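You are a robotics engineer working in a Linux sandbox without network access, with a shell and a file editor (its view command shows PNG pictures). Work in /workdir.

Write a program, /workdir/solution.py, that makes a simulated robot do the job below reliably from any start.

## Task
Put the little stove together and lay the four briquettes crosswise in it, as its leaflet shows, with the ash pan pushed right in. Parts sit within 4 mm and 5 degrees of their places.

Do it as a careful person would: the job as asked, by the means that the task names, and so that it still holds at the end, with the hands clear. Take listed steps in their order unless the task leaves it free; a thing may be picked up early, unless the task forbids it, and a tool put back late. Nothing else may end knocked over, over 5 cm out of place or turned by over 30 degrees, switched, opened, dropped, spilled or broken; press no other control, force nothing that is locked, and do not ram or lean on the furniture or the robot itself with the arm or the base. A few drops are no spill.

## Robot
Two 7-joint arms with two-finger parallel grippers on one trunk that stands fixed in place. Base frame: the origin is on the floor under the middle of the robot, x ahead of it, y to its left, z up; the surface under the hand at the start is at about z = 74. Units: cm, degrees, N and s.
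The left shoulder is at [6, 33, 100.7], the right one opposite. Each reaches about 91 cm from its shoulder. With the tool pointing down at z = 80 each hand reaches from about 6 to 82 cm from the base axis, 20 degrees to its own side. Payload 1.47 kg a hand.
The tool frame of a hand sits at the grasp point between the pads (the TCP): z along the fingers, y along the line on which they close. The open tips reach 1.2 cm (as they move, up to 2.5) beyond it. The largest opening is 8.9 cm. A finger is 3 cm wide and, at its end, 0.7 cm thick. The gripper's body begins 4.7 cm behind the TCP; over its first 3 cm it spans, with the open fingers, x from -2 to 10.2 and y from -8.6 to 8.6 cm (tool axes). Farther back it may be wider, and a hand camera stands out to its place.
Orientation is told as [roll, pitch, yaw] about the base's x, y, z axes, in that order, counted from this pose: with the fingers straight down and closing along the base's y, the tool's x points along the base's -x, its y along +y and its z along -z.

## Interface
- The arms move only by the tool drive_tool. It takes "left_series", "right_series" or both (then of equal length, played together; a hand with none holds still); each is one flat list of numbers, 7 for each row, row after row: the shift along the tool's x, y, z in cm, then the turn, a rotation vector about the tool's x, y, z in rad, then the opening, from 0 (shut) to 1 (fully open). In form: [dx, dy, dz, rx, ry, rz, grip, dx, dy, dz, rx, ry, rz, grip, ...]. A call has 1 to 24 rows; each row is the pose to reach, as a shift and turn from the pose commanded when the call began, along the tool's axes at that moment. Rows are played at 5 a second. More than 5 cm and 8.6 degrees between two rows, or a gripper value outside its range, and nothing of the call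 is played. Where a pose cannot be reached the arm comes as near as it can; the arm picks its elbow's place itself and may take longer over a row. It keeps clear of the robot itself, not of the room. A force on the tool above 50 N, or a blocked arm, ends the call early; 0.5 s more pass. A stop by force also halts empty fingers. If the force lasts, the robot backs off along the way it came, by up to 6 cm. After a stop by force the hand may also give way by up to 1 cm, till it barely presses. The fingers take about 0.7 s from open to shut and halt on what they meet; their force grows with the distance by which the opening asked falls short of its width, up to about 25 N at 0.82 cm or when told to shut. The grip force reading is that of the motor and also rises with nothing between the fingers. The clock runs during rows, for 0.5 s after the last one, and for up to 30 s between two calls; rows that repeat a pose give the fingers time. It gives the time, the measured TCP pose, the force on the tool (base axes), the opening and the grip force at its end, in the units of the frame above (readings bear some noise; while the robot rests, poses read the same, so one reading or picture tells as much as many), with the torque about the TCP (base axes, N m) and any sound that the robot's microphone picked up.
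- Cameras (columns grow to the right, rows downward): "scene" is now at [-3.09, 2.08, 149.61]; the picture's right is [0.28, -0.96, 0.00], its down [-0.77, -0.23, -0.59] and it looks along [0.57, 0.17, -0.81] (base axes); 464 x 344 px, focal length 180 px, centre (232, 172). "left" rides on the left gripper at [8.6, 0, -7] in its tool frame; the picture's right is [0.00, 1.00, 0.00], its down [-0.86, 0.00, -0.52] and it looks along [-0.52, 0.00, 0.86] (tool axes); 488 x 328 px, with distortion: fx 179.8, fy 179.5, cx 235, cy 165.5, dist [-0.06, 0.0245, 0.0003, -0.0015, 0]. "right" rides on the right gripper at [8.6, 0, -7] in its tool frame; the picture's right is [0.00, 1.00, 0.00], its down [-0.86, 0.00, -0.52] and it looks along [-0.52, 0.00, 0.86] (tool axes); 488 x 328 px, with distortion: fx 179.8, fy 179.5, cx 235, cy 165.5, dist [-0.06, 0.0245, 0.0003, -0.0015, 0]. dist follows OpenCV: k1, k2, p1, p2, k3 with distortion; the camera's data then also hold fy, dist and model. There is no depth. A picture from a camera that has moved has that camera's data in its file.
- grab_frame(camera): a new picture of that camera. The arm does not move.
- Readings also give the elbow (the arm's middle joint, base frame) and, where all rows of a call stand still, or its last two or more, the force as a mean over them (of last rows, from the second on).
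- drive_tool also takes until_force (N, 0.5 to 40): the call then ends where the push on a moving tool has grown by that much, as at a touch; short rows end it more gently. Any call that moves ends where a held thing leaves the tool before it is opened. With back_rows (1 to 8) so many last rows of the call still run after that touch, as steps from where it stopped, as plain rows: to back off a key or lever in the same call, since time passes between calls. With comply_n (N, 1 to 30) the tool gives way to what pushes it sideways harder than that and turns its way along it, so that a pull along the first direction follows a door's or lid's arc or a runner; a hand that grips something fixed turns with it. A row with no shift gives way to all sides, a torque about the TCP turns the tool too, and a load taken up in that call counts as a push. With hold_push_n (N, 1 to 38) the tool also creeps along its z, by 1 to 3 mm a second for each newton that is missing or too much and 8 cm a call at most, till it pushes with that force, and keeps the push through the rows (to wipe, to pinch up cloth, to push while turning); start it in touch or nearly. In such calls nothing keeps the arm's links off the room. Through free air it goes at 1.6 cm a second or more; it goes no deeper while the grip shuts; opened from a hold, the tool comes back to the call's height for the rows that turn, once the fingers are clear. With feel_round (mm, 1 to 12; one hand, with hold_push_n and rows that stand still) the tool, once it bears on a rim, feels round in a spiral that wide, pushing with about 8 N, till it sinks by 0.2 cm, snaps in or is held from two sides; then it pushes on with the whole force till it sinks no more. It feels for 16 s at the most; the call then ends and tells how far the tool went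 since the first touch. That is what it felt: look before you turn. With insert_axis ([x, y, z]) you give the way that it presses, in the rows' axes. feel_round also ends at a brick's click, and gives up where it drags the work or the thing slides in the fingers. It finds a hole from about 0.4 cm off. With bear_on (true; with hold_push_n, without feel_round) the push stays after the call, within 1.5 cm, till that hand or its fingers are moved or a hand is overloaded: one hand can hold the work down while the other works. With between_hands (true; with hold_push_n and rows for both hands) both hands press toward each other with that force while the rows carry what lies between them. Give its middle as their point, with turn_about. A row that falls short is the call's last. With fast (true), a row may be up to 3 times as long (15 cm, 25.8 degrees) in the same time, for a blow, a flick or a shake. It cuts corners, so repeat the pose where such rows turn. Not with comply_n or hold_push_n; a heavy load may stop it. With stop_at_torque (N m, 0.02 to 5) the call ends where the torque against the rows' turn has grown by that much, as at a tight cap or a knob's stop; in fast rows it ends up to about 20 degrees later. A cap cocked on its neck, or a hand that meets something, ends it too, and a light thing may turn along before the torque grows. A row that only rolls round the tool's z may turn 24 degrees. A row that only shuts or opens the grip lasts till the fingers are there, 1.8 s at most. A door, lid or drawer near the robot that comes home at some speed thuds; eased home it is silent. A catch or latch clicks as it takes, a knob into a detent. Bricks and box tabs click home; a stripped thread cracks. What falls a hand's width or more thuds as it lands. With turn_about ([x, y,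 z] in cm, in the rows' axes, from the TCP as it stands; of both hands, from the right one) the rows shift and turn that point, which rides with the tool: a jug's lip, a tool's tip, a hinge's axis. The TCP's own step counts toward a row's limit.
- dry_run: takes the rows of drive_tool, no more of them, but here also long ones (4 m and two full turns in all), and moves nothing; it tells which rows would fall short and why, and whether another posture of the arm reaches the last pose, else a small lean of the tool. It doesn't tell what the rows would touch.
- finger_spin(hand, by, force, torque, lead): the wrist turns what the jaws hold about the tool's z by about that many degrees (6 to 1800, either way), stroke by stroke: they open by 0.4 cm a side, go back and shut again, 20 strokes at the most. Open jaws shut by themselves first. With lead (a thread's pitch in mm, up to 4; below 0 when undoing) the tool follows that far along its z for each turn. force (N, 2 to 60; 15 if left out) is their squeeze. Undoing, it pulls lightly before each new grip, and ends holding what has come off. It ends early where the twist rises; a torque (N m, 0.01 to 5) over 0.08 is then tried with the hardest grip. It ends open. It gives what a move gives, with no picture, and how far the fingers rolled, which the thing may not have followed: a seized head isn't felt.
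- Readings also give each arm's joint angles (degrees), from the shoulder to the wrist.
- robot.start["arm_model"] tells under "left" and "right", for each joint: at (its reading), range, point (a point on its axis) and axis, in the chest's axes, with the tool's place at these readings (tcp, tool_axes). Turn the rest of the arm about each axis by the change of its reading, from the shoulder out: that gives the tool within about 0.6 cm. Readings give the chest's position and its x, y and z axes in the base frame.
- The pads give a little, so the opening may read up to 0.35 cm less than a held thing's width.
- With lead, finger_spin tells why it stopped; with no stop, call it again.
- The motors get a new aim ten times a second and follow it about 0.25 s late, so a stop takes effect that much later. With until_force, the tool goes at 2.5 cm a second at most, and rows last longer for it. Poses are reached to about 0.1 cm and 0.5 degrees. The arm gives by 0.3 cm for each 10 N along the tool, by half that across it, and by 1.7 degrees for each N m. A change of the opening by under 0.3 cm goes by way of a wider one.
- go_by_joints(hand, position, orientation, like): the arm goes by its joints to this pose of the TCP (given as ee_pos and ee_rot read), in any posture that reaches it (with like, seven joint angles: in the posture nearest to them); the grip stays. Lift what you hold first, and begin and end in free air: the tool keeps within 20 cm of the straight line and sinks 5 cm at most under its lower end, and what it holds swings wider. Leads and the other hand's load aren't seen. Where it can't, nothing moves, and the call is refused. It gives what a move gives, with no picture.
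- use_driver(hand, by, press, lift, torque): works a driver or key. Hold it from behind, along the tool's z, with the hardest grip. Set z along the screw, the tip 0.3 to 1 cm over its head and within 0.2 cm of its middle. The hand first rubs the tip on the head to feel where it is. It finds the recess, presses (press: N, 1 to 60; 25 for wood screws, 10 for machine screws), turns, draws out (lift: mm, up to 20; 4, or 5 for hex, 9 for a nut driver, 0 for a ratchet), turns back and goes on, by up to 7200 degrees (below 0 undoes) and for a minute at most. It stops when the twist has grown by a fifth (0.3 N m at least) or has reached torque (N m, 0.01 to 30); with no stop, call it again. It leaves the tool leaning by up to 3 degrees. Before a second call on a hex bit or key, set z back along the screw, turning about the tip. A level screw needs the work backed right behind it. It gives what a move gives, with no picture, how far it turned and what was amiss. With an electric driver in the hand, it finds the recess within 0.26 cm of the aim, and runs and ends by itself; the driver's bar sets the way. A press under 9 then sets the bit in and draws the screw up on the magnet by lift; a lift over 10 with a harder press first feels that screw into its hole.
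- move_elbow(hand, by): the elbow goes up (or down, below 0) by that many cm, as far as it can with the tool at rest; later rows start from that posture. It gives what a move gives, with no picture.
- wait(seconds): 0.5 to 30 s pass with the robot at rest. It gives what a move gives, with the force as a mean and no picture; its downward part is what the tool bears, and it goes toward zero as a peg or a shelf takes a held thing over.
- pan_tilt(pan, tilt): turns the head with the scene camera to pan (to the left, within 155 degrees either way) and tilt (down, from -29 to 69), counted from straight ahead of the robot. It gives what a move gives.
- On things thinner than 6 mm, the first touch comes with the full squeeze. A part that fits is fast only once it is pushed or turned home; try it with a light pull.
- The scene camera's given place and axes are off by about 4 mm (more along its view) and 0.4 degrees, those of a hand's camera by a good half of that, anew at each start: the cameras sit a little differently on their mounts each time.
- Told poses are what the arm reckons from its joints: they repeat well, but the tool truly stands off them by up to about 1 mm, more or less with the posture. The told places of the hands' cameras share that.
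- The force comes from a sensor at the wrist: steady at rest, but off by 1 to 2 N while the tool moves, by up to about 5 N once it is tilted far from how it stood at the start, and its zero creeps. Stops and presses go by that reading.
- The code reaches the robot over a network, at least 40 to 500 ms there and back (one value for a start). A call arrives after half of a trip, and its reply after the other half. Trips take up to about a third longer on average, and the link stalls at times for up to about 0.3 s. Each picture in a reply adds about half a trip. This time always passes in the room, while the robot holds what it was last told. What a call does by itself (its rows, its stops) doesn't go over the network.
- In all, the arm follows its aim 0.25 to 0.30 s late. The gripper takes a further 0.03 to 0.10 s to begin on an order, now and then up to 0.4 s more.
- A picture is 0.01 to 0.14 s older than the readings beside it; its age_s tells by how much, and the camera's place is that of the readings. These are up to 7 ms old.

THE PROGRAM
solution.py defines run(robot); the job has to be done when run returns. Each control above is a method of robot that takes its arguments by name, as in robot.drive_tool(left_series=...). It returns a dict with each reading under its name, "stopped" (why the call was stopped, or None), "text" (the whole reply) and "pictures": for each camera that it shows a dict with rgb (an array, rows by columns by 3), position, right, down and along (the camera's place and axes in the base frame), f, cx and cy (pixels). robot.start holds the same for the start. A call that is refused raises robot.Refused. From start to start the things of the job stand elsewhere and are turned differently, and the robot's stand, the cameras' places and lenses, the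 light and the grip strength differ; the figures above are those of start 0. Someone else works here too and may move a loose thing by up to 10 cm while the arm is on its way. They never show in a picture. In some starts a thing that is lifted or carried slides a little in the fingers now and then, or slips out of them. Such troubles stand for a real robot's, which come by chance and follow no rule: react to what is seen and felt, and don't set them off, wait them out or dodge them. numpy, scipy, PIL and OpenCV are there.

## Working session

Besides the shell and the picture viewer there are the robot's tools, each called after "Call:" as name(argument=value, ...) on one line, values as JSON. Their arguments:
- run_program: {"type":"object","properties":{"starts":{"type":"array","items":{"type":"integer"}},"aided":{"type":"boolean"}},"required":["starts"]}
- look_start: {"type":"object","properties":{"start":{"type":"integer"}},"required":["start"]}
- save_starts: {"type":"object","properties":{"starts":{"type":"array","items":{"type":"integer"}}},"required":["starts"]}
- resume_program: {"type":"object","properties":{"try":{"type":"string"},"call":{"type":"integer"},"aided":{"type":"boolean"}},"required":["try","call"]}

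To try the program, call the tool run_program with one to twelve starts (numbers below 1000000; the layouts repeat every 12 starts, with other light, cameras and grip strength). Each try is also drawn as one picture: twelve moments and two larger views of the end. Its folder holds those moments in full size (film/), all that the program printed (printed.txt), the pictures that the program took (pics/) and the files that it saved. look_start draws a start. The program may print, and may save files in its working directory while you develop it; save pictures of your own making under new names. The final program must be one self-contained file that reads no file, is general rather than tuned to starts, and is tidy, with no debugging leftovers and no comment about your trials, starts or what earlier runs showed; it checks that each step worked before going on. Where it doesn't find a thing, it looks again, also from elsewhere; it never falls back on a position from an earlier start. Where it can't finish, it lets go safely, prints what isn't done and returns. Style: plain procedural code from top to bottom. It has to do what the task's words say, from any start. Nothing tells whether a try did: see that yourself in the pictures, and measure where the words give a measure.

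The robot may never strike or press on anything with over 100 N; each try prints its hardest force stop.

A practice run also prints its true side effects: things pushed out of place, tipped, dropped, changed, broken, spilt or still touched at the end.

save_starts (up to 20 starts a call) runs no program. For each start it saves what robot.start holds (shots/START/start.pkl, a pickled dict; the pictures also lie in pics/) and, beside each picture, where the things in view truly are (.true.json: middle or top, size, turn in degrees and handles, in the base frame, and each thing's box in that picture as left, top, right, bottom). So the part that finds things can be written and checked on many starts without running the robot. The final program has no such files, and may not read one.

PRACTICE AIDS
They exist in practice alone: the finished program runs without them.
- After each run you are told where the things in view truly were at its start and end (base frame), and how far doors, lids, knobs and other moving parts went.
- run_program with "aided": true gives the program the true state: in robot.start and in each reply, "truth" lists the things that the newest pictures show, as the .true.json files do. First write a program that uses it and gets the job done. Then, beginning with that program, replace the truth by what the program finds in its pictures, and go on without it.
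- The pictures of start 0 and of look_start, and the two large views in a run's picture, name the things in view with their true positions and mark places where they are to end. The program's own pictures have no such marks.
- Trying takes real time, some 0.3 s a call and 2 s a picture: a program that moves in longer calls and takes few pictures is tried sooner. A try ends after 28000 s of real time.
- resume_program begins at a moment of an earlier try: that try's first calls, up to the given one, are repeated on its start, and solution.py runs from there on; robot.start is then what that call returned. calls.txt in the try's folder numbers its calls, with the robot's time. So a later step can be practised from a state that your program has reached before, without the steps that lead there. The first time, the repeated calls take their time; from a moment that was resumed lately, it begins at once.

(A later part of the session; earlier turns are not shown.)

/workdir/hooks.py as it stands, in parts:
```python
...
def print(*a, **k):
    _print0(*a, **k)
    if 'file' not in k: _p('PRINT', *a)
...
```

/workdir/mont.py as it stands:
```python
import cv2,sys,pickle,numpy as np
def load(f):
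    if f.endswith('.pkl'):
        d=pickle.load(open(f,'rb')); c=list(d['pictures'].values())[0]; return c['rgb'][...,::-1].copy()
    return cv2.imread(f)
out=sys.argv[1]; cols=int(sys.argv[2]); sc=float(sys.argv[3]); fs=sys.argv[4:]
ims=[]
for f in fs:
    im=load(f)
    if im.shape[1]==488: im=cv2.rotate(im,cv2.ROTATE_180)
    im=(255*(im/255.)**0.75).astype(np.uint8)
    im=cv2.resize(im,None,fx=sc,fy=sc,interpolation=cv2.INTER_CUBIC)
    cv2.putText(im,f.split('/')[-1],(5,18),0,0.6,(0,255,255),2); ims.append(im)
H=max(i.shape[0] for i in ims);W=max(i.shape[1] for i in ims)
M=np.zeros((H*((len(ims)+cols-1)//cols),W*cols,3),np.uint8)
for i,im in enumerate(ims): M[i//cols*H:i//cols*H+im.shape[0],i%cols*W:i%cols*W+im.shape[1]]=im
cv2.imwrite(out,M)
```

Call:
run_program(starts=[67,68,69,70,71,72,73,74,75,76,77,78])

```text
start 67: the program ran to its end; ended at 633 s after 341 calls; force stops 0; side effects: none; picture: runs/039_start67/film.png
truly, at the start (base frame, cm): stove frame middle [49.3, -1.3, 81.5], turned -178.0 degrees; ash pan middle [54.7, 17.0, 75.8], turned -90.0 degrees; grate middle [52.1, 35.9, 74.8], turned 144.0 degrees; test briquette middle [73.6, -9.2, 75.7], turned 84.0 degrees; test briquette middle [72.0, -20.1, 75.7], turned -180.0 degrees; test briquette middle [72.0, -25.9, 75.7], turned 0.0 degrees; test briquette middle [72.0, -31.7, 75.7], turned -180.0 degrees; narrow clay tile middle [66.9, 29.5, 79.0], turned -90.0 degrees; narrow clay tile middle [70.3, 29.5, 79.0], turned -90.0 degrees; wide clay tile middle [73.7, 29.5, 79.0], turned -90.0 degrees; wide clay tile middle [77.1, 29.5, 79.0], turned -90.0 degrees; pot rest middle [46.1, -30.7, 75.0], turned 114.0 degrees; pot rest middle [59.6, -23.0, 75.0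], turned -180.0 degrees; press pipe middle [58.5, -40.5, 77.7], turned -90.0 degrees; ejector disc middle [50.5, -41.5, 74.8], turned -90.0 degrees; slotted block middle [72.0, 29.5, 75.3], turned -90.0 degrees
truly, at the end (base frame, cm): stove frame middle [49.3, -1.3, 81.5], turned -178.0 degrees; ash pan middle [49.2, 0.7, 76.3], turned -178.0 degrees; grate middle [49.5, -3.1, 79.2], turned -178.0 degrees; test briquette middle [49.5, -5.7, 80.7], turned -178.0 degrees; test briquette middle [49.4, -0.4, 80.7], turned -177.0 degrees; test briquette middle [52.1, -3.0, 84.2], turned 93.0 degrees; test briquette middle [46.7, -3.3, 84.2], turned -88.0 degrees; narrow clay tile middle [41.8, -3.4, 83.2], turned -88.0 degrees; narrow clay tile middle [57.1, -2.9, 83.2], turned -88.0 degrees; wide clay tile middle [49.7, -9.8, 83.2], turned 2.0 degrees; wide clay tile middle [49.1, 3.6, 83.2], turned 2.0 degrees; pot rest middle [55.1, -2.9, 88.6], turned 2.0 degrees; pot rest middle [43.7, -3.2, 88.6], turned -178.0 degrees; wrapped briquette middle [42.0, 63.7, 75.9], turned 4.0 degrees; wrapped briquette middle [42.0, 71.1, 75.9], turned 2.0 degrees; ejector disc middle [50.0, -49.5, 74.8], turned -90.0 degrees
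The stove is together.

start 68: the program ran to its end; ended at 873 s after 416 calls; force stops 0; side effects: none; picture: runs/039_start68/film.png
truly, at the start (base frame, cm): stove frame middle [50.8, -11.9, 81.5], turned -15.0 degrees; ash pan middle [54.7, 7.0, 75.8], turned -90.0 degrees; grate middle [53.8, 28.0, 74.8], turned 145.0 degrees; test briquette middle [72.0, -24.3, 75.7], turned 0.0 degrees; test briquette middle [72.0, -30.1, 75.7], turned -180.0 degrees; test briquette middle [72.0, -35.9, 75.7], turned 0.0 degrees; test briquette middle [72.0, -41.7, 75.7], turned -180.0 degrees; narrow clay tile middle [66.9, 19.5, 79.0], turned -90.0 degrees; narrow clay tile middle [70.3, 19.5, 79.0], turned -90.0 degrees; wide clay tile middle [73.7, 19.5, 79.0], turned -90.0 degrees; wide clay tile middle [77.1, 19.5, 79.0], turned -90.0 degrees; pot rest middle [71.4, -9.2, 75.0], turned -176.0 degrees; pot rest middle [59.6, -33.0, 75.0], turned -180.0 degrees; ejector disc middle [50.5, -51.5, 74.8], turned -90.0 degrees; press pipe middle [58.5, -50.5, 77.7], turned -90.0 degrees
truly, at the end (base frame, cm): stove frame middle [48.8, -8.8, 81.5], turned -16.0 degrees; ash pan middle [48.3, -10.7, 76.3], turned -16.0 degrees; grate middle [49.4, -7.2, 79.2], turned 163.0 degrees; test briquette middle [50.3, -4.7, 80.7], turned -16.0 degrees; test briquette middle [46.9, -6.4, 84.2], turned -106.0 degrees; test briquette middle [51.9, -8.1, 84.2], turned 74.0 degrees; test briquette middle [48.6, -9.7, 80.7], turned 163.0 degrees; narrow clay tile middle [56.7, -9.3, 83.2], turned -107.0 degrees; narrow clay tile middle [42.1, -5.1, 83.2], turned -106.0 degrees; wide clay tile middle [51.3, -0.7, 83.2], turned -16.0 degrees; wide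 clay tile middle [47.5, -13.7, 83.2], turned 164.0 degrees; pot rest middle [43.9, -5.5, 88.6], turned 164.0 degrees; pot rest middle [54.8, -8.8, 88.6], turned -16.0 degrees; wrapped briquette middle [42.0, 53.7, 75.9], turned 4.0 degrees; wrapped briquette middle [42.0, 61.1, 75.9], turned 2.0 degrees; ejector disc middle [50.0, -59.5, 74.8], turned -90.0 degrees
Looking again, as the narrow tile slipped out of the fingers.
The stove is together.

start 69: the program ran to its end; ended at 918 s after 464 calls; force stops 0; side effects: none; picture: runs/039_start69/film.png
truly, at the start (base frame, cm): stove frame middle [66.4, 8.2, 81.5], turned -89.0 degrees; ash pan middle [55.8, 30.7, 75.8], turned -90.0 degrees; grate middle [55.6, 49.5, 74.8], turned -53.0 degrees; test briquette middle [72.0, -4.3, 75.7], turned 0.0 degrees; test briquette middle [58.8, -5.0, 75.7], turned 168.0 degrees; test briquette middle [74.3, -15.0, 75.7], turned 7.0 degrees; test briquette middle [67.0, -21.7, 75.7], turned -176.0 degrees; narrow clay tile middle [68.4, 39.8, 79.0], turned -91.0 degrees; narrow clay tile middle [71.8, 39.8, 79.0], turned -91.0 degrees; wide clay tile middle [75.2, 39.7, 79.0], turned -91.0 degrees; wide clay tile middle [78.6, 39.7, 79.0], turned -91.0 degrees; pot rest middle [41.0, 2.7, 75.0], turned -28.0 degrees; pot rest middle [51.2, -14.8, 75.0], turned -98.0 degrees; wrapped briquette middle [42.0, 73.7, 75.9], turned 4.0 degrees; wrapped briquette middle [42.0, 81.1, 75.9], turned 2.0 degrees; firelighter box middle [58.0, 73.5, 75.5], turned -2.0 degrees
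truly, at the end (base frame, cm): stove frame middle [53.9, 10.6, 81.5], turned -47.0 degrees; ash pan middle [52.6, 9.2, 76.3], turned -47.0 degrees; grate middle [55.4, 11.7, 79.2], turned -47.0 degrees; test briquette middle [57.3, 13.5, 80.7], turned -47.0 degrees; test briquette middle [53.3, 9.9, 80.7], turned 133.0 degrees; test briquette middle [53.5, 13.9, 84.2], turned 43.0 degrees; test briquette middle [57.1, 9.8, 84.2], turned -137.0 degrees; narrow clay tile middle [60.4, 6.1, 83.2], turned 43.0 degrees; narrow clay tile middle [50.2, 17.4, 83.2], turned 42.0 degrees; wide clay tile middle [60.4, 16.3, 83.2], turned 133.0 degrees; wide clay tile middle [50.2, 7.1, 83.2], turned -47.0 degrees; pot rest middle [59.1, 7.5, 88.6], turned -48.0 degrees; pot rest middle [51.3, 16.0, 88.6], turned 132.0 degrees; guide plate middle [51.3, -59.0, 75.7], turned -90.0 degrees; plate rest middle [51.3, -59.0, 74.6], turned -90.0 degrees; wrapped briquette middle [42.0, 73.7, 75.9], turned 4.0 degrees
Looking again, as the pot rest is not where it was.
The stove is together.

start 70: the program ran to its end; ended at 961 s after 483 calls; force stops 0; side effects: none; picture: runs/039_start70/film.png
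truly, at the start (base frame, cm): stove frame middle [66.1, 9.2, 81.5], turned -98.0 degrees; ash pan middle [54.2, 28.5, 75.8], turned -83.0 degrees; grate middle [55.4, 46.2, 74.8], turned 140.0 degrees; test briquette middle [75.8, -4.4, 75.7], turned 3.0 degrees; test briquette middle [73.5, -10.1, 75.7], turned 177.0 degrees; test briquette middle [74.0, -17.0, 75.7], turned -17.0 degrees; test briquette middle [74.9, -24.8, 75.7], turned 178.0 degrees; narrow clay tile middle [67.3, 39.3, 79.0], turned -90.0 degrees; narrow clay tile middle [70.7, 39.3, 79.0], turned -90.0 degrees; wide clay tile middle [74.1, 39.3, 79.0], turned -90.0 degrees; wide clay tile middle [77.5, 39.3, 79.0], turned -90.0 degrees; pot rest middle [55.2, -13.2, 75.0], turned 57.0 degrees; pot rest middle [38.9, -12.3, 75.0], turned -12.0 degrees; wrapped briquette middle [42.0, 73.7, 75.9], turned 4.0 degrees; ejector disc middle [50.5, -31.5, 74.8], turned -90.0 degrees; press pipe middle [58.5, -30.5, 77.7], turned -90.0 degrees
truly, at the end (base frame, cm): stove frame middle [53.7, 10.0, 81.5], turned -50.0 degrees; ash pan middle [52.3, 8.7, 76.3], turned -50.0 degrees; grate middle [55.2, 11.1, 79.2], turned 130.0 degrees; test briquette middle [56.8, 9.1, 84.2], turned 40.0 degrees; test briquette middle [53.0, 9.5, 80.7], turned 130.0 degrees; test briquette middle [57.1, 12.9, 80.7], turned 129.0 degrees; test briquette middle [53.2, 13.0, 84.2], turned -140.0 degrees; narrow clay tile middle [59.9, 5.3, 83.2], turned 40.0 degrees; narrow clay tile middle [50.1, 17.0, 83.2], turned 40.0 degrees; wide clay tile middle [60.2, 15.6, 83.2], turned -50.0 degrees; wide clay tile middle [49.9, 6.7, 83.2], turned 130.0 degrees; pot rest middle [51.5, 15.5, 88.6], turned 130.0 degrees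; pot rest middle [58.8, 6.7, 88.6], turned -50.0 degrees; guide plate middle [51.3, -59.0, 75.7], turned -90.0 degrees; plate rest middle [51.3, -59.0, 74.6], turned -90.0 degrees; wrapped briquette middle [42.0, 73.7, 75.9], turned 4.0 degrees
Looking again, as the briquette does not go down into its place.
Looking again, as the wide tile slipped out of the fingers.
The stove is together.

start 71: the program ran to its end; ended at 890 s after 427 calls; force stops 0; side effects: none; picture: runs/039_start71/film.png
truly, at the start (base frame, cm): stove frame middle [67.4, 18.4, 81.5], turned -170.0 degrees; ash pan middle [47.1, 22.9, 75.8], turned 164.0 degrees; grate middle [52.9, 40.4, 74.8], turned -4.0 degrees; test briquette middle [72.5, -1.9, 75.7], turned 8.0 degrees; test briquette middle [71.2, -10.0, 75.7], turned 171.0 degrees; test briquette middle [72.3, -16.1, 75.7], turned 1.0 degrees; test briquette middle [69.7, -23.2, 75.7], turned 169.0 degrees; narrow clay tile middle [66.2, 38.4, 79.0], turned -89.0 degrees; narrow clay tile middle [69.6, 38.5, 79.0], turned -89.0 degrees; wide clay tile middle [73.0, 38.5, 79.0], turned -89.0 degrees; wide clay tile middle [76.4, 38.6, 79.0], turned -89.0 degrees; pot rest middle [41.0, 1.6, 75.0], turned 148.0 degrees; pot rest middle [56.1, -15.9, 75.0], turned 2.0 degrees; wrapped briquette middle [42.0, 73.7, 75.9], turned 4.0 degrees; wrapped briquette middle [42.0, 81.1, 75.9], turned 2.0 degrees; ejector disc middle [50.5, -31.5, 74.8], turned -90.0 degrees
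truly, at the end (base frame, cm): stove frame middle [56.9, 9.9, 81.5], turned 147.0 degrees; ash pan middle [57.9, 11.5, 76.3], turned 147.0 degrees; grate middle [56.1, 8.4, 79.2], turned -33.0 degrees; test briquette middle [57.6, 10.7, 80.7], turned -32.0 degrees; test briquette middle [53.7, 9.8, 84.2], turned -123.0 degrees; test briquette middle [58.3, 7.0, 84.2], turned 57.0 degrees; test briquette middle [54.6, 6.2, 80.7], turned -33.0 degrees; narrow clay tile middle [49.6, 12.4, 83.2], turned 58.0 degrees; narrow clay tile middle [62.4, 4.3, 83.2], turned 57.0 degrees; wide clay tile middle [52.4, 2.7, 83.2], turned -33.0 degrees; wide clay tile middle [59.7, 14.0, 83.2], turned -32.0 degrees; pot rest middle [60.9, 5.3, 88.6], turned -33.0 degrees; pot rest middle [51.2, 11.5, 88.6], turned 147.0 degrees; guide plate middle [51.3, -59.0, 75.7], turned -90.0 degrees; plate rest middle [51.3, -59.0, 74.6], turned -90.0 degrees; wrapped briquette middle [42.0, 73.7, 75.9], turned 4.0 degrees
The stove is together.

start 72: the program ran to its end; ended at 736 s after 369 calls; force stops 0; side effects: none; picture: runs/039_start72/film.png
truly, at the start (base frame, cm): stove frame middle [67.8, -1.0, 81.5], turned -95.0 degrees; ash pan middle [43.0, 5.4, 75.8], turned -88.0 degrees; grate middle [53.6, 32.6, 74.8], turned 162.0 degrees; test briquette middle [74.2, -14.2, 75.7], turned 6.0 degrees; test briquette middle [72.5, -20.2, 75.7], turned -176.0 degrees; test briquette middle [72.0, -25.9, 75.7], turned 0.0 degrees; test briquette middle [74.7, -32.4, 75.7], turned -170.0 degrees; narrow clay tile middle [66.9, 29.5, 79.0], turned -90.0 degrees; narrow clay tile middle [70.3, 29.5, 79.0], turned -90.0 degrees; wide clay tile middle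 [73.7, 29.5, 79.0], turned -90.0 degrees; wide clay tile middle [77.1, 29.5, 79.0], turned -90.0 degrees; pot rest middle [41.2, -17.4, 75.0], turned -117.0 degrees; pot rest middle [61.8, -23.7, 75.0], turned -176.0 degrees; wrapped briquette middle [42.0, 63.7, 75.9], turned 4.0 degrees; ejector disc middle [50.5, -41.5, 74.8], turned -90.0 degrees; press pipe middle [58.5, -40.5, 77.7], turned -90.0 degrees
truly, at the end (base frame, cm): stove frame middle [57.1, 4.7, 81.5], turned -72.0 degrees; ash pan middle [55.3, 3.9, 76.3], turned -72.0 degrees; grate middle [58.9, 5.2, 79.2], turned 108.0 degrees; test briquette middle [59.8, 2.7, 84.2], turned 19.0 degrees; test briquette middle [56.3, 4.4, 80.7], turned 108.0 degrees; test briquette middle [61.3, 6.1, 80.7], turned 108.0 degrees; test briquette middle [57.9, 7.8, 84.2], turned -162.0 degrees; narrow clay tile middle [61.2, -2.1, 83.2], turned 18.0 degrees; narrow clay tile middle [56.5, 12.5, 83.2], turned 18.0 degrees; wide clay tile middle [65.3, 7.3, 83.2], turned -71.0 degrees; wide clay tile middle [52.3, 3.1, 83.2], turned -72.0 degrees; pot rest middle [57.1, 10.7, 88.6], turned 109.0 degrees; pot rest middle [60.7, -0.2, 88.6], turned -72.0 degrees; wrapped briquette middle [42.0, 63.7, 75.9], turned 4.0 degrees; wrapped briquette middle [42.0, 71.1, 75.9], turned 2.0 degrees; ejector disc middle [50.0, -49.5, 74.8], turned -90.0 degrees
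The stove is together.

start 73: the program ran to its end; ended at 711 s after 380 calls; force stops 0; side effects: none; picture: runs/039_start73/film.png
truly, at the start (base frame, cm): stove frame middle [63.5, 8.5, 81.5], turned -87.0 degrees; ash pan middle [41.7, 25.3, 75.8], turned -79.0 degrees; grate middle [46.4, 46.9, 74.8], turned -16.0 degrees; test briquette middle [72.8, -4.5, 75.7], turned -3.0 degrees; test briquette middle [71.6, -10.3, 75.7], turned -179.0 degrees; test briquette middle [72.1, -16.2, 75.7], turned -5.0 degrees; test briquette middle [74.6, -22.7, 75.7], turned -171.0 degrees; narrow clay tile middle [65.5, 36.0, 79.0], turned -76.0 degrees; narrow clay tile middle [68.8, 36.8, 79.0], turned -76.0 degrees; wide clay tile middle [72.2, 37.6, 79.0], turned -76.0 degrees; wide clay tile middle [75.5, 38.4, 79.0], turned -76.0 degrees; pot rest middle [47.1, -11.4, 75.0], turned 22.0 degrees; pot rest middle [60.1, -14.1, 75.0], turned -167.0 degrees; ejector disc middle [50.5, -31.5, 74.8], turned -90.0 degrees; press pipe middle [58.5, -30.5, 77.7], turned -90.0 degrees
truly, at the end (base frame, cm): stove frame middle [51.8, 11.6, 81.5], turned -59.0 degrees; ash pan middle [50.2, 10.5, 76.3], turned -59.0 degrees; grate middle [53.3, 12.6, 79.2], turned -59.0 degrees; test briquette middle [55.6, 13.9, 80.7], turned -58.0 degrees; test briquette middle [54.5, 10.2, 84.2], turned -148.0 degrees; test briquette middle [51.1, 11.2, 80.7], turned -59.0 degrees; test briquette middle [51.9, 14.8, 84.2], turned -148.0 degrees; narrow clay tile middle [57.2, 6.0, 83.2], turned 31.0 degrees; narrow clay tile middle [49.3, 19.1, 83.2], turned 32.0 degrees; wide clay tile middle [59.1, 16.1, 83.2], turned -58.0 degrees; wide clay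 tile middle [47.5, 8.9, 83.2], turned -58.0 degrees; pot rest middle [50.4, 17.4, 88.6], turned 121.0 degrees; pot rest middle [56.3, 7.7, 88.6], turned -59.0 degrees; guide plate middle [51.3, -59.0, 75.7], turned -90.0 degrees; plate rest middle [51.3, -59.0, 74.6], turned -90.0 degrees; wrapped briquette middle [42.0, 73.7, 75.9], turned 4.0 degrees
The stove is together.

start 74: the program ran to its end; ended at 734 s after 373 calls; force stops 0; side effects: none; picture: runs/039_start74/film.png
truly, at the start (base frame, cm): stove frame middle [65.8, 10.5, 81.5], turned -91.0 degrees; ash pan middle [42.8, 14.8, 75.8], turned -89.0 degrees; grate middle [32.1, 32.0, 74.8], turned -167.0 degrees; test briquette middle [71.9, -3.6, 75.7], turned -2.0 degrees; test briquette middle [73.3, -9.4, 75.7], turned 179.0 degrees; test briquette middle [73.0, -15.3, 75.7], turned 3.0 degrees; test briquette middle [70.8, -24.4, 75.7], turned -178.0 degrees; narrow clay tile middle [60.3, 37.3, 79.0], turned -108.0 degrees; narrow clay tile middle [63.5, 36.3, 79.0], turned -108.0 degrees; wide clay tile middle [66.8, 35.3, 79.0], turned -108.0 degrees; wide clay tile middle [70.0, 34.3, 79.0], turned -108.0 degrees; pot rest middle [33.8, -1.0, 75.0], turned 52.0 degrees; pot rest middle [58.1, -9.3, 75.0], turned 150.0 degrees; wrapped briquette middle [42.0, 73.7, 75.9], turned 4.0 degrees; wrapped briquette middle [42.0, 81.1, 75.9], turned 2.0 degrees; firelighter box middle [58.0, 73.5, 75.5], turned -2.0 degrees
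truly, at the end (base frame, cm): stove frame middle [51.4, 11.1, 81.5], turned -45.0 degrees; ash pan middle [50.1, 9.7, 76.3], turned -45.0 degrees; grate middle [52.7, 12.3, 79.2], turned 134.0 degrees; test briquette middle [54.6, 14.2, 80.7], turned -45.0 degrees; test briquette middle [50.7, 14.2, 84.2], turned -136.0 degrees; test briquette middle [54.6, 10.5, 84.2], turned 44.0 degrees; test briquette middle [50.7, 10.4, 80.7], turned -46.0 degrees; narrow clay tile middle [58.0, 6.9, 83.2], turned -135.0 degrees; narrow clay tile middle [47.3, 17.7, 83.2], turned -136.0 degrees; wide clay tile middle [57.6, 17.1, 83.2], turned 135.0 degrees; wide clay tile middle [47.8, 7.5, 83.2], turned 135.0 degrees; pot rest middle [56.7, 8.3, 88.6], turned -46.0 degrees; pot rest middle [48.7, 16.4, 88.6], turned 135.0 degrees; guide plate middle [51.3, -59.0, 75.7], turned -90.0 degrees; plate rest middle [51.3, -59.0, 74.6], turned -90.0 degrees; wrapped briquette middle [42.0, 73.7, 75.9], turned 4.0 degrees
The stove is together.

start 75: the program ran to its end; ended at 816 s after 392 calls; force stops 0; side effects: none; picture: runs/039_start75/film.png
truly, at the start (base frame, cm): stove frame middle [66.2, 2.8, 81.5], turned -89.0 degrees; ash pan middle [39.3, 14.8, 75.8], turned -48.0 degrees; grate middle [50.9, 39.8, 74.8], turned 165.0 degrees; test briquette middle [72.0, -9.3, 75.7], turned 0.0 degrees; test briquette middle [72.9, -14.9, 75.7], turned 175.0 degrees; test briquette middle [75.6, -20.7, 75.7], turned 2.0 degrees; test briquette middle [71.4, -27.6, 75.7], turned -170.0 degrees; narrow clay tile middle [64.7, 25.3, 79.0], turned -67.0 degrees; narrow clay tile middle [67.8, 26.7, 79.0], turned -67.0 degrees; wide clay tile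 middle [70.9, 28.0, 79.0], turned -67.0 degrees; wide clay tile middle [74.1, 29.4, 79.0], turned -67.0 degrees; pot rest middle [42.6, -8.4, 75.0], turned 93.0 degrees; pot rest middle [58.2, -16.8, 75.0], turned -161.0 degrees; wrapped briquette middle [42.0, 68.7, 75.9], turned 4.0 degrees; address label middle [59.5, 80.5, 81.5], turned -90.0 degrees; wrapped briquette middle [42.0, 76.1, 75.9], turned 2.0 degrees
truly, at the end (base frame, cm): stove frame middle [50.5, 11.4, 81.5], turned -68.0 degrees; ash pan middle [48.7, 10.6, 76.3], turned -68.0 degrees; grate middle [52.1, 12.0, 79.2], turned 112.0 degrees; test briquette middle [49.6, 11.1, 80.7], turned 112.0 degrees; test briquette middle [53.1, 9.5, 84.2], turned -158.0 degrees; test briquette middle [51.2, 14.6, 84.2], turned 22.0 degrees; test briquette middle [54.5, 13.1, 80.7], turned -68.0 degrees; narrow clay tile middle [54.9, 5.0, 83.2], turned 22.0 degrees; narrow clay tile middle [49.3, 19.1, 83.2], turned 22.0 degrees; wide clay tile middle [58.5, 14.6, 83.2], turned -68.0 degrees; wide clay tile middle [45.9, 9.4, 83.2], turned -68.0 degrees; pot rest middle [50.0, 17.4, 88.6], turned 112.0 degrees; pot rest middle [54.3, 6.7, 88.6], turned -68.0 degrees; wrapped briquette middle [42.0, 68.7, 75.9], turned 4.0 degrees; guide plate middle [51.3, -64.0, 75.7], turned -90.0 degrees; ejector disc middle [50.0, -44.5, 74.8], turned -90.0 degrees
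The stove is together.

start 76: the program ran to its end; ended at 783 s after 381 calls; force stops 0; side effects: none; picture: runs/039_start76/film.png
truly, at the start (base frame, cm): stove frame middle [66.5, -1.3, 81.5], turned -96.0 degrees; ash pan middle [43.6, 17.7, 75.8], turned 141.0 degrees; grate middle [53.1, 39.4, 74.8], turned 7.0 degrees; test briquette middle [72.0, -14.3, 75.7], turned 0.0 degrees; test briquette middle [72.2, -20.3, 75.7], turned 176.0 degrees; test briquette middle [74.1, -26.0, 75.7], turned 3.0 degrees; test briquette middle [70.9, -33.6, 75.7], turned -173.0 degrees; narrow clay tile middle [66.2, 30.2, 79.0], turned -91.0 degrees; narrow clay tile middle [69.6, 30.1, 79.0], turned -91.0 degrees; wide clay tile middle [73.0, 30.0, 79.0], turned -91.0 degrees; wide clay tile middle [76.4, 29.9, 79.0], turned -91.0 degrees; pot rest middle [37.0, -15.4, 75.0], turned 104.0 degrees; pot rest middle [53.6, -22.2, 75.0], turned 172.0 degrees; press pipe middle [58.5, -40.5, 77.7], turned -90.0 degrees; ejector disc middle [50.5, -41.5, 74.8], turned -90.0 degrees; slotted block middle [71.3, 30.0, 75.3], turned -91.0 degrees
truly, at the end (base frame, cm): stove frame middle [57.8, 3.3, 81.5], turned -75.0 degrees; ash pan middle [55.9, 2.8, 76.3], turned -75.0 degrees; grate middle [59.5, 3.7, 79.2], turned -75.0 degrees; test briquette middle [57.0, 3.1, 80.7], turned 106.0 degrees; test briquette middle [60.1, 1.2, 84.2], turned -166.0 degrees; test briquette middle [58.7, 6.3, 84.2], turned 15.0 degrees; test briquette middle [62.1, 4.3, 80.7], turned -75.0 degrees; narrow clay tile middle [61.4, -3.6, 83.2], turned 15.0 degrees; narrow clay tile middle [57.6, 11.1, 83.2], turned 15.0 degrees; wide clay tile middle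 [66.1, 5.5, 83.2], turned -75.0 degrees; wide clay tile middle [52.9, 2.0, 83.2], turned -75.0 degrees; pot rest middle [58.1, 9.3, 88.6], turned 105.0 degrees; pot rest middle [61.0, -1.8, 88.6], turned -75.0 degrees; wrapped briquette middle [42.0, 63.7, 75.9], turned 4.0 degrees; wrapped briquette middle [42.0, 71.1, 75.9], turned 2.0 degrees; ejector disc middle [50.0, -49.5, 74.8], turned -90.0 degrees
The stove is together.

start 77: the program ran to its end; ended at 884 s after 403 calls; force stops 0; side effects: none; picture: runs/039_start77/film.png
truly, at the start (base frame, cm): stove frame middle [67.5, -1.2, 81.5], turned -93.0 degrees; ash pan middle [45.8, 14.1, 75.8], turned -99.0 degrees; grate middle [43.6, 34.2, 74.8], turned -155.0 degrees; test briquette middle [73.6, -14.7, 75.7], turned 3.0 degrees; test briquette middle [70.2, -20.2, 75.7], turned -178.0 degrees; test briquette middle [72.0, -25.9, 75.7], turned 0.0 degrees; test briquette middle [59.7, -29.6, 75.7], turned -169.0 degrees; narrow clay tile middle [66.9, 29.5, 79.0], turned -90.0 degrees; narrow clay tile middle [70.3, 29.5, 79.0], turned -90.0 degrees; wide clay tile middle [73.7, 29.5, 79.0], turned -90.0 degrees; wide clay tile middle [77.1, 29.5, 79.0], turned -90.0 degrees; pot rest middle [43.4, -2.8, 75.0], turned -66.0 degrees; pot rest middle [48.8, -25.8, 75.0], turned -8.0 degrees; ejector disc middle [50.5, -41.5, 74.8], turned -90.0 degrees; press pipe middle [58.5, -40.5, 77.7], turned -90.0 degrees; press pipe middle [66.5, -40.0, 77.7], turned -90.0 degrees
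truly, at the end (base frame, cm): stove frame middle [48.9, 13.7, 81.5], turned -69.0 degrees; ash pan middle [47.1, 12.9, 76.3], turned -69.0 degrees; grate middle [50.5, 14.3, 79.2], turned 111.0 degrees; test briquette middle [49.4, 16.8, 84.2], turned 21.0 degrees; test briquette middle [51.4, 12.0, 84.2], turned -159.0 degrees; test briquette middle [48.0, 13.5, 80.7], turned -69.0 degrees; test briquette middle [53.0, 15.2, 80.7], turned -69.0 degrees; narrow clay tile middle [53.3, 7.3, 83.2], turned 21.0 degrees; narrow clay tile middle [47.7, 21.5, 83.2], turned 21.0 degrees; wide clay tile middle [56.8, 16.9, 83.2], turned -69.0 degrees; wide clay tile middle [44.2, 11.9, 83.2], turned -69.0 degrees; pot rest middle [48.5, 19.6, 88.6], turned 111.0 degrees; pot rest middle [52.6, 9.1, 88.6], turned -69.0 degrees; wrapped briquette middle [42.0, 63.7, 75.9], turned 4.0 degrees; ejector disc middle [50.0, -49.5, 74.8], turned -90.0 degrees; wrapped briquette middle [42.0, 71.1, 75.9], turned 2.0 degrees
The stove is together.

start 78: the program ran to its end; ended at 957 s after 467 calls; force stops 0; side effects: none; picture: runs/039_start78/film.png
truly, at the start (base frame, cm): stove frame middle [65.2, 9.0, 81.5], turned -90.0 degrees; ash pan middle [54.7, 27.0, 75.8], turned -90.0 degrees; grate middle [49.3, 45.7, 74.8], turned 134.0 degrees; test briquette middle [64.8, -3.9, 75.7], turned -11.0 degrees; test briquette middle [73.1, -13.3, 75.7], turned -109.0 degrees; test briquette middle [60.1, -18.7, 75.7], turned -81.0 degrees; test briquette middle [72.0, -21.7, 75.7], turned -180.0 degrees; narrow clay tile middle [66.9, 39.5, 79.0], turned -90.0 degrees; narrow clay tile middle [70.3, 39.5, 79.0], turned -90.0 degrees; wide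 clay tile middle [73.7, 39.5, 79.0], turned -90.0 degrees; wide clay tile middle [77.1, 39.5, 79.0], turned -90.0 degrees; pot rest middle [48.8, -15.2, 75.0], turned 28.0 degrees; pot rest middle [39.2, 7.0, 75.0], turned -19.0 degrees; press pipe middle [58.5, -30.5, 77.7], turned -90.0 degrees; ejector disc middle [50.5, -31.5, 74.8], turned -90.0 degrees; press pipe middle [66.5, -30.0, 77.7], turned -90.0 degrees
truly, at the end (base frame, cm): stove frame middle [51.1, 12.8, 81.5], turned -57.0 degrees; ash pan middle [49.5, 11.7, 76.3], turned -57.0 degrees; grate middle [52.6, 13.8, 79.2], turned 124.0 degrees; test briquette middle [54.8, 15.1, 80.7], turned -56.0 degrees; test briquette middle [50.4, 12.4, 80.7], turned -57.0 degrees; test briquette middle [54.0, 11.6, 84.2], turned -146.0 degrees; test briquette middle [51.0, 16.0, 84.2], turned -147.0 degrees; narrow clay tile middle [56.7, 7.4, 83.2], turned 33.0 degrees; narrow clay tile middle [48.3, 20.1, 83.2], turned 33.0 degrees; wide clay tile middle [58.3, 17.5, 83.2], turned -57.0 degrees; wide clay tile middle [46.8, 10.0, 83.2], turned 124.0 degrees; pot rest middle [49.4, 18.6, 88.6], turned 123.0 degrees; pot rest middle [55.7, 9.0, 88.6], turned -57.0 degrees; guide plate middle [51.3, -59.0, 75.7], turned -90.0 degrees; plate rest middle [51.3, -59.0, 74.6], turned -90.0 degrees; wrapped briquette middle [42.0, 73.7, 75.9], turned 4.0 degrees
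Looking again, as the pot rest is not where it was.
The stove is together.
```

```bash
cd /workdir && cat > e039.txt <<'EOF'
67|49.3 -1.3 -178|49.2 0.7 76.3 -178,49.5 -3.1 79.2 -178,49.5 -5.7 80.7 -178,49.4 -0.4 80.7 -177,52.1 -3.0 84.2 93,46.7 -3.3 84.2 -88,41.8 -3.4 83.2 -88,57.1 -2.9 83.2 -88,49.7 -9.8 83.2 2,49.1 3.6 83.2 2,55.1 -2.9 88.6 2,43.7 -3.2 88.6 -178
68|48.8 -8.8 -16|48.3 -10.7 76.3 -16,49.4 -7.2 79.2 163,50.3 -4.7 80.7 -16,46.9 -6.4 84.2 -106,51.9 -8.1 84.2 74,48.6 -9.7 80.7 163,56.7 -9.3 83.2 -107,42.1 -5.1 83.2 -106,51.3 -0.7 83.2 -16,47.5 -13.7 83.2 164,43.9 -5.5 88.6 164,54.8 -8.8 88.6 -16
69|53.9 10.6 -47|52.6 9.2 76.3 -47,55.4 11.7 79.2 -47,57.3 13.5 80.7 -47,53.3 9.9 80.7 133,53.5 13.9 84.2 43,57.1 9.8 84.2 -137,60.4 6.1 83.2 43,50.2 17.4 83.2 42,60.4 16.3 83.2 133,50.2 7.1 83.2 -47,59.1 7.5 88.6 -48,51.3 16.0 88.6 132
70|53.7 10.0 -50|52.3 8.7 76.3 -50,55.2 11.1 79.2 130,56.8 9.1 84.2 40,53.0 9.5 80.7 130,57.1 12.9 80.7 129,53.2 13.0 84.2 -140,59.9 5.3 83.2 40,50.1 17.0 83.2 40,60.2 15.6 83.2 -50,49.9 6.7 83.2 130,51.5 15.5 88.6 130,58.8 6.7 88.6 -50
71|56.9 9.9 147|57.9 11.5 76.3 147,56.1 8.4 79.2 -33,57.6 10.7 80.7 -32,53.7 9.8 84.2 -123,58.3 7.0 84.2 57,54.6 6.2 80.7 -33,49.6 12.4 83.2 58,62.4 4.3 83.2 57,52.4 2.7 83.2 -33,59.7 14.0 83.2 -32,60.9 5.3 88.6 -33,51.2 11.5 88.6 147
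72|57.1 4.7 -72|55.3 3.9 76.3 -72,58.9 5.2 79.2 108,59.8 2.7 84.2 19,56.3 4.4 80.7 108,61.3 6.1 80.7 108,57.9 7.8 84.2 -162,61.2 -2.1 83.2 18,56.5 12.5 83.2 18,65.3 7.3 83.2 -71,52.3 3.1 83.2 -72,57.1 10.7 88.6 109,60.7 -0.2 88.6 -72
73|51.8 11.6 -59|50.2 10.5 76.3 -59,53.3 12.6 79.2 -59,55.6 13.9 80.7 -58,54.5 10.2 84.2 -148,51.1 11.2 80.7 -59,51.9 14.8 84.2 -148,57.2 6.0 83.2 31,49.3 19.1 83.2 32,59.1 16.1 83.2 -58,47.5 8.9 83.2 -58,50.4 17.4 88.6 121,56.3 7.7 88.6 -59
74|51.4 11.1 -45|50.1 9.7 76.3 -45,52.7 12.3 79.2 134,54.6 14.2 80.7 -45,50.7 14.2 84.2 -136,54.6 10.5 84.2 44,50.7 10.4 80.7 -46,58.0 6.9 83.2 -135,47.3 17.7 83.2 -136,57.6 17.1 83.2 135,47.8 7.5 83.2 135,56.7 8.3 88.6 -46,48.7 16.4 88.6 135
75|50.5 11.4 -68|48.7 10.6 76.3 -68,52.1 12.0 79.2 112,49.6 11.1 80.7 112,53.1 9.5 84.2 -158,51.2 14.6 84.2 22,54.5 13.1 80.7 -68,54.9 5.0 83.2 22,49.3 19.1 83.2 22,58.5 14.6 83.2 -68,45.9 9.4 83.2 -68,50.0 17.4 88.6 112,54.3 6.7 88.6 -68
76|57.8 3.3 -75|55.9 2.8 76.3 -75,59.5 3.7 79.2 -75,57.0 3.1 80.7 106,60.1 1.2 84.2 -166,58.7 6.3 84.2 15,62.1 4.3 80.7 -75,61.4 -3.6 83.2 15,57.6 11.1 83.2 15,66.1 5.5 83.2 -75,52.9 2.0 83.2 -75,58.1 9.3 88.6 105,61.0 -1.8 88.6 -75
77|48.9 13.7 -69|47.1 12.9 76.3 -69,50.5 14.3 79.2 111,49.4 16.8 84.2 21,51.4 12.0 84.2 -159,48.0 13.5 80.7 -69,53.0 15.2 80.7 -69,53.3 7.3 83.2 21,47.7 21.5 83.2 21,56.8 16.9 83.2 -69,44.2 11.9 83.2 -69,48.5 19.6 88.6 111,52.6 9.1 88.6 -69
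78|51.1 12.8 -57|49.5 11.7 76.3 -57,52.6 13.8 79.2 124,54.8 15.1 80.7 -56,50.4 12.4 80.7 -57,54.0 11.6 84.2 -146,51.0 16.0 84.2 -147,56.7 7.4 83.2 33,48.3 20.1 83.2 33,58.3 17.5 83.2 -57,46.8 10.0 83.2 124,49.4 18.6 88.6 123,55.7 9.0 88.6 -57
EOF
python endchk.py < e039.txt; grep -n -B3 -A3 -i "left the tool\|stopped" runs/039_start70/calls.txt | grep -v grab | tail -60 | cut -c1-220
```

```text
67 places 12 worst n 0.19 cm, b 0.8 deg | p0.06 g0.14 b0.04 b0.14 b0.08 b0.15 n0.08 n0.19 w0.10 w0.17 r0.07 r0.08
68 places 12 worst b 0.28 cm, pan 0.5 deg | p0.06 g0.13 b0.28 b0.18 b0.22 b0.06 n0.10 n0.18 w0.13 w0.15 r0.09 r0.06
69 places 12 worst grate 0.23 cm, pan 0.5 deg | p0.16 g0.23 b0.16 b0.11 b0.19 b0.10 n0.09 n0.16 w0.20 w0.08 r0.08 r0.03
70 places 12 worst b 0.21 cm, b 1.2 deg | p0.10 g0.17 b0.04 b0.10 b0.04 b0.21 n0.06 n0.05 w0.08 w0.08 r0.16 r0.09
71 places 12 worst b 0.20 cm, pan 0.5 deg | p0.07 g0.14 b0.20 b0.06 b0.08 b0.09 n0.14 n0.03 w0.11 w0.19 r0.13 r0.06
72 places 12 worst b 0.22 cm, b 1.4 deg | p0.22 g0.14 b0.22 b0.09 b0.06 b0.06 n0.14 n0.04 w0.03 w0.07 r0.06 r0.20
73 places 12 worst b 0.19 cm, pan 0.5 deg | p0.10 g0.09 b0.03 b0.19 b0.13 b0.01 n0.08 n0.09 w0.02 w0.06 r0.10 r0.07
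74 places 12 worst b 0.11 cm, grate 0.6 deg | p0.09 g0.06 b0.05 b0.07 b0.11 b0.06 n0.00 n0.05 w0.10 w0.04 r0.06 r0.07
75 places 12 worst w 0.16 cm, b 0.2 deg | p0.08 g0.06 b0.06 b0.06 b0.09 b0.13 n0.06 n0.03 w0.05 w0.16 r0.04 r0.06
76 places 12 worst b 0.13 cm, b 1.3 deg | p0.01 g0.04 b0.11 b0.09 b0.12 b0.13 n0.04 n0.04 w0.03 w0.01 r0.06 r0.06
77 places 12 worst b 0.19 cm, pan 0.5 deg | p0.09 g0.05 b0.15 b0.19 b0.15 b0.13 n0.05 n0.08 w0.09 w0.06 r0.09 r0.08
78 places 12 worst b 0.13 cm, b 0.7 deg | p0.04 g0.05 b0.13 b0.13 b0.09 b0.09 n0.05 n0.08 w0.04 w0.06 r0.06 r0.02
```

View /workdir/runs/039_start70/film.png

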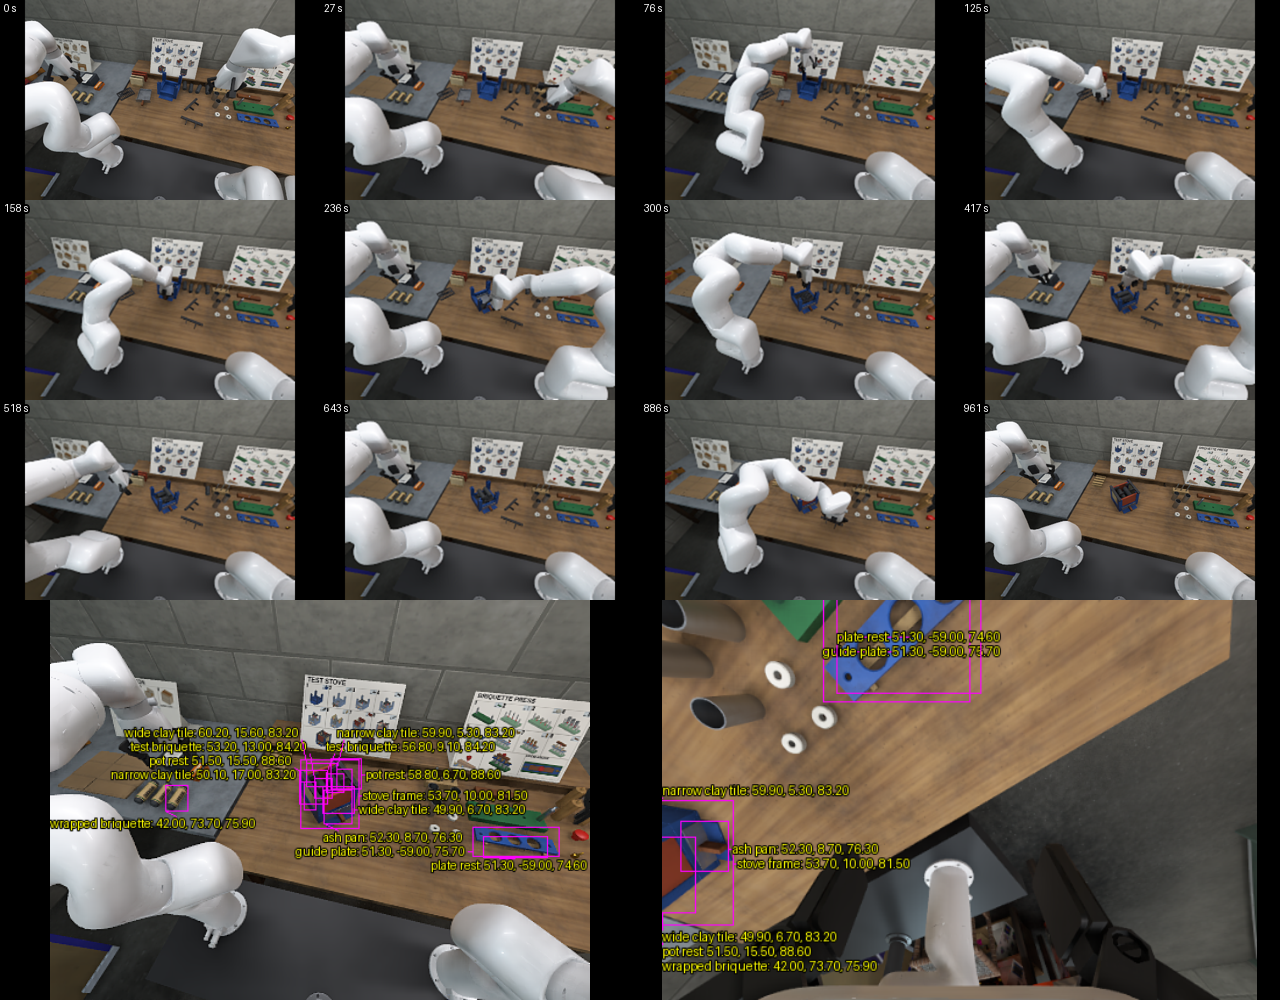

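```bash
cd /workdir && head -3 runs/039_start70/calls.txt | cut -c1-250; wc -l runs/039_start70/calls.txt; cat t40.py | head -50; ls runs/039_start70 runs/039_start70/pics | head -20; awk 'NR>=150 && NR<=260' runs/039_start70/calls.txt | cut -c1-110
```

```text
1 3.4 s go_by_joints
2 7.0 s go_by_joints
3 11.1 s drive_tool
483 runs/039_start70/calls.txt
import sys
exec(open('dev.py').read())
from PIL import Image
R=sys.argv[1]
def L(n):
    f=glob.glob(f'runs/{R}/pics/{n:03d}_*.json')[0];h=f.split('_')[-1][:-5]
    c=json.load(open(f));c['rgb']=np.array(Image.open(f[:-4]+'png').convert('RGB'));return view_of(h,c,8.89)
nums=sorted(int(os.path.basename(f)[:3]) for f in glob.glob(f'runs/{R}/pics/*.json') if not '/000_' in f)
def start():
    reset();V=[L(n) for n in nums[:6]]
    for h in HANDS: learn_wood(h,[v for v in V if v['hand']==h])
    map_bench(V);print(find_frame(V))
    W=V+[L(n) for n in nums[6:16]]
    for _ in range(2): set_frame(fit_frame(frame_pose(), W, on_table(0.2, 1), True)[0])
    return V
grabs=[int(l.split()[0]) for l in open(f'runs/{R}/calls.txt') if 'grab_frame' in l]
assert len(grabs)==len(nums)
def G(a,b): return [L(n) for n,g in zip(nums,grabs) if a<=g<=b]
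runs/039_start70:
calls.txt
film
film.png
pics
printed.txt
solution.py

runs/039_start70/pics:
000_left.json
000_left.png
000_right.json
000_right.png
000_scene.json
000_scene.png
005_left.json
005_left.png
008_left.json
008_left.png
010_left.json
150 364.9 s drive_tool
151 369.6 s drive_tool
152 369.7 s grab_frame
153 375.4 s drive_tool
154 375.5 s grab_frame
155 378.1 s drive_tool
156 379.6 s drive_tool
157 379.7 s grab_frame
158 381.5 s drive_tool
159 383.2 s drive_tool
160 385.7 s drive_tool
161 385.8 s grab_frame
162 391.1 s drive_tool
163 391.2 s grab_frame
164 392.4 s drive_tool
165 394.2 s drive_tool
166 395.4 s drive_tool
167 396.7 s drive_tool
168 398.0 s drive_tool
169 398.1 s grab_frame
170 399.9 s drive_tool
171 402.5 s drive_tool
172 404.0 s drive_tool
173 405.5 s drive_tool
174 406.8 s drive_tool
175 408.2 s drive_tool
176 408.4 s grab_frame
177 410.0 s drive_tool
178 411.5 s drive_tool
179 411.6 s grab_frame
180 414.5 s drive_tool
181 414.6 s grab_frame
182 417.4 s drive_tool
183 417.5 s grab_frame
184 420.4 s drive_tool
185 420.5 s grab_frame
186 423.2 s drive_tool
187 423.4 s grab_frame
188 433.1 s drive_tool
189 433.2 s grab_frame
190 438.7 s drive_tool
191 438.8 s grab_frame
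192 441.5 s drive_tool
193 442.9 s drive_tool
194 443.1 s grab_frame
195 445.0 s drive_tool
196 446.7 s drive_tool
197 448.8 s drive_tool
198 448.9 s grab_frame
199 453.0 s drive_tool
200 453.2 s grab_frame
201 454.5 s drive_tool
202 456.3 s drive_tool
203 457.8 s drive_tool
204 459.1 s drive_tool
205 460.6 s drive_tool
206 460.7 s grab_frame
207 463.0 s drive_tool
208 465.4 s drive_tool
209 465.6 s grab_frame
210 471.0 s drive_tool
211 471.2 s grab_frame
212 473.8 s drive_tool
213 475.2 s drive_tool
214 475.4 s grab_frame
215 477.3 s drive_tool
216 479.0 s drive_tool
217 482.7 s drive_tool
218 482.8 s grab_frame
219 487.1 s drive_tool
220 487.2 s grab_frame
221 488.5 s drive_tool
222 489.8 s drive_tool
223 490.7 s drive_tool
224 492.1 s drive_tool
225 495.6 s drive_tool
226 502.1 s drive_tool
227 503.9 s drive_tool
228 505.4 s drive_tool
229 506.7 s drive_tool
230 508.0 s drive_tool
231 509.6 s drive_tool
232 512.6 s drive_tool
233 513.7 s go_by_joints
234 517.8 s drive_tool
235 517.9 s grab_frame
236 521.4 s drive_tool
237 521.5 s grab_frame
238 523.9 s drive_tool
239 524.0 s grab_frame
240 527.1 s drive_tool
241 528.5 s go_by_joints
242 532.8 s drive_tool
243 533.0 s grab_frame
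244 536.3 s drive_tool
245 536.4 s grab_frame
246 539.4 s drive_tool
247 539.5 s grab_frame
248 544.2 s drive_tool
249 546.4 s go_by_joints
250 551.9 s drive_tool
251 552.0 s grab_frame
252 554.8 s drive_tool
253 554.9 s grab_frame
254 557.9 s drive_tool
255 558.0 s grab_frame
256 560.9 s drive_tool
257 561.0 s grab_frame
258 564.0 s drive_tool
259 564.1 s grab_frame
260 578.3 s drive_tool
```

```bash
cd /workdir && python - <<'EOF'
import glob,os
R='039_start70'
nums=sorted((int(os.path.basename(f)[:3]),f[:-4]+'png') for f in glob.glob(f'runs/{R}/pics/*.json') if not '/000_' in f)
grabs=[int(l.split()[0]) for l in open(f'runs/{R}/calls.txt') if 'grab_frame' in l]
sel=[f for (n,f),g in zip(nums,grabs) if g in (206,214,218,220,251,255)]
print(sel); os.system('python mont.py pics/a.png 3 1.1 '+' '.join(sel))
EOF
```

```text
['runs/039_start70/pics/241_right.png', 'runs/039_start70/pics/250_right.png', 'runs/039_start70/pics/254_right.png', 'runs/039_start70/pics/256_right.png', 'runs/039_start70/pics/290_left.png', 'runs/039_start70/pics/294_left.png']
```

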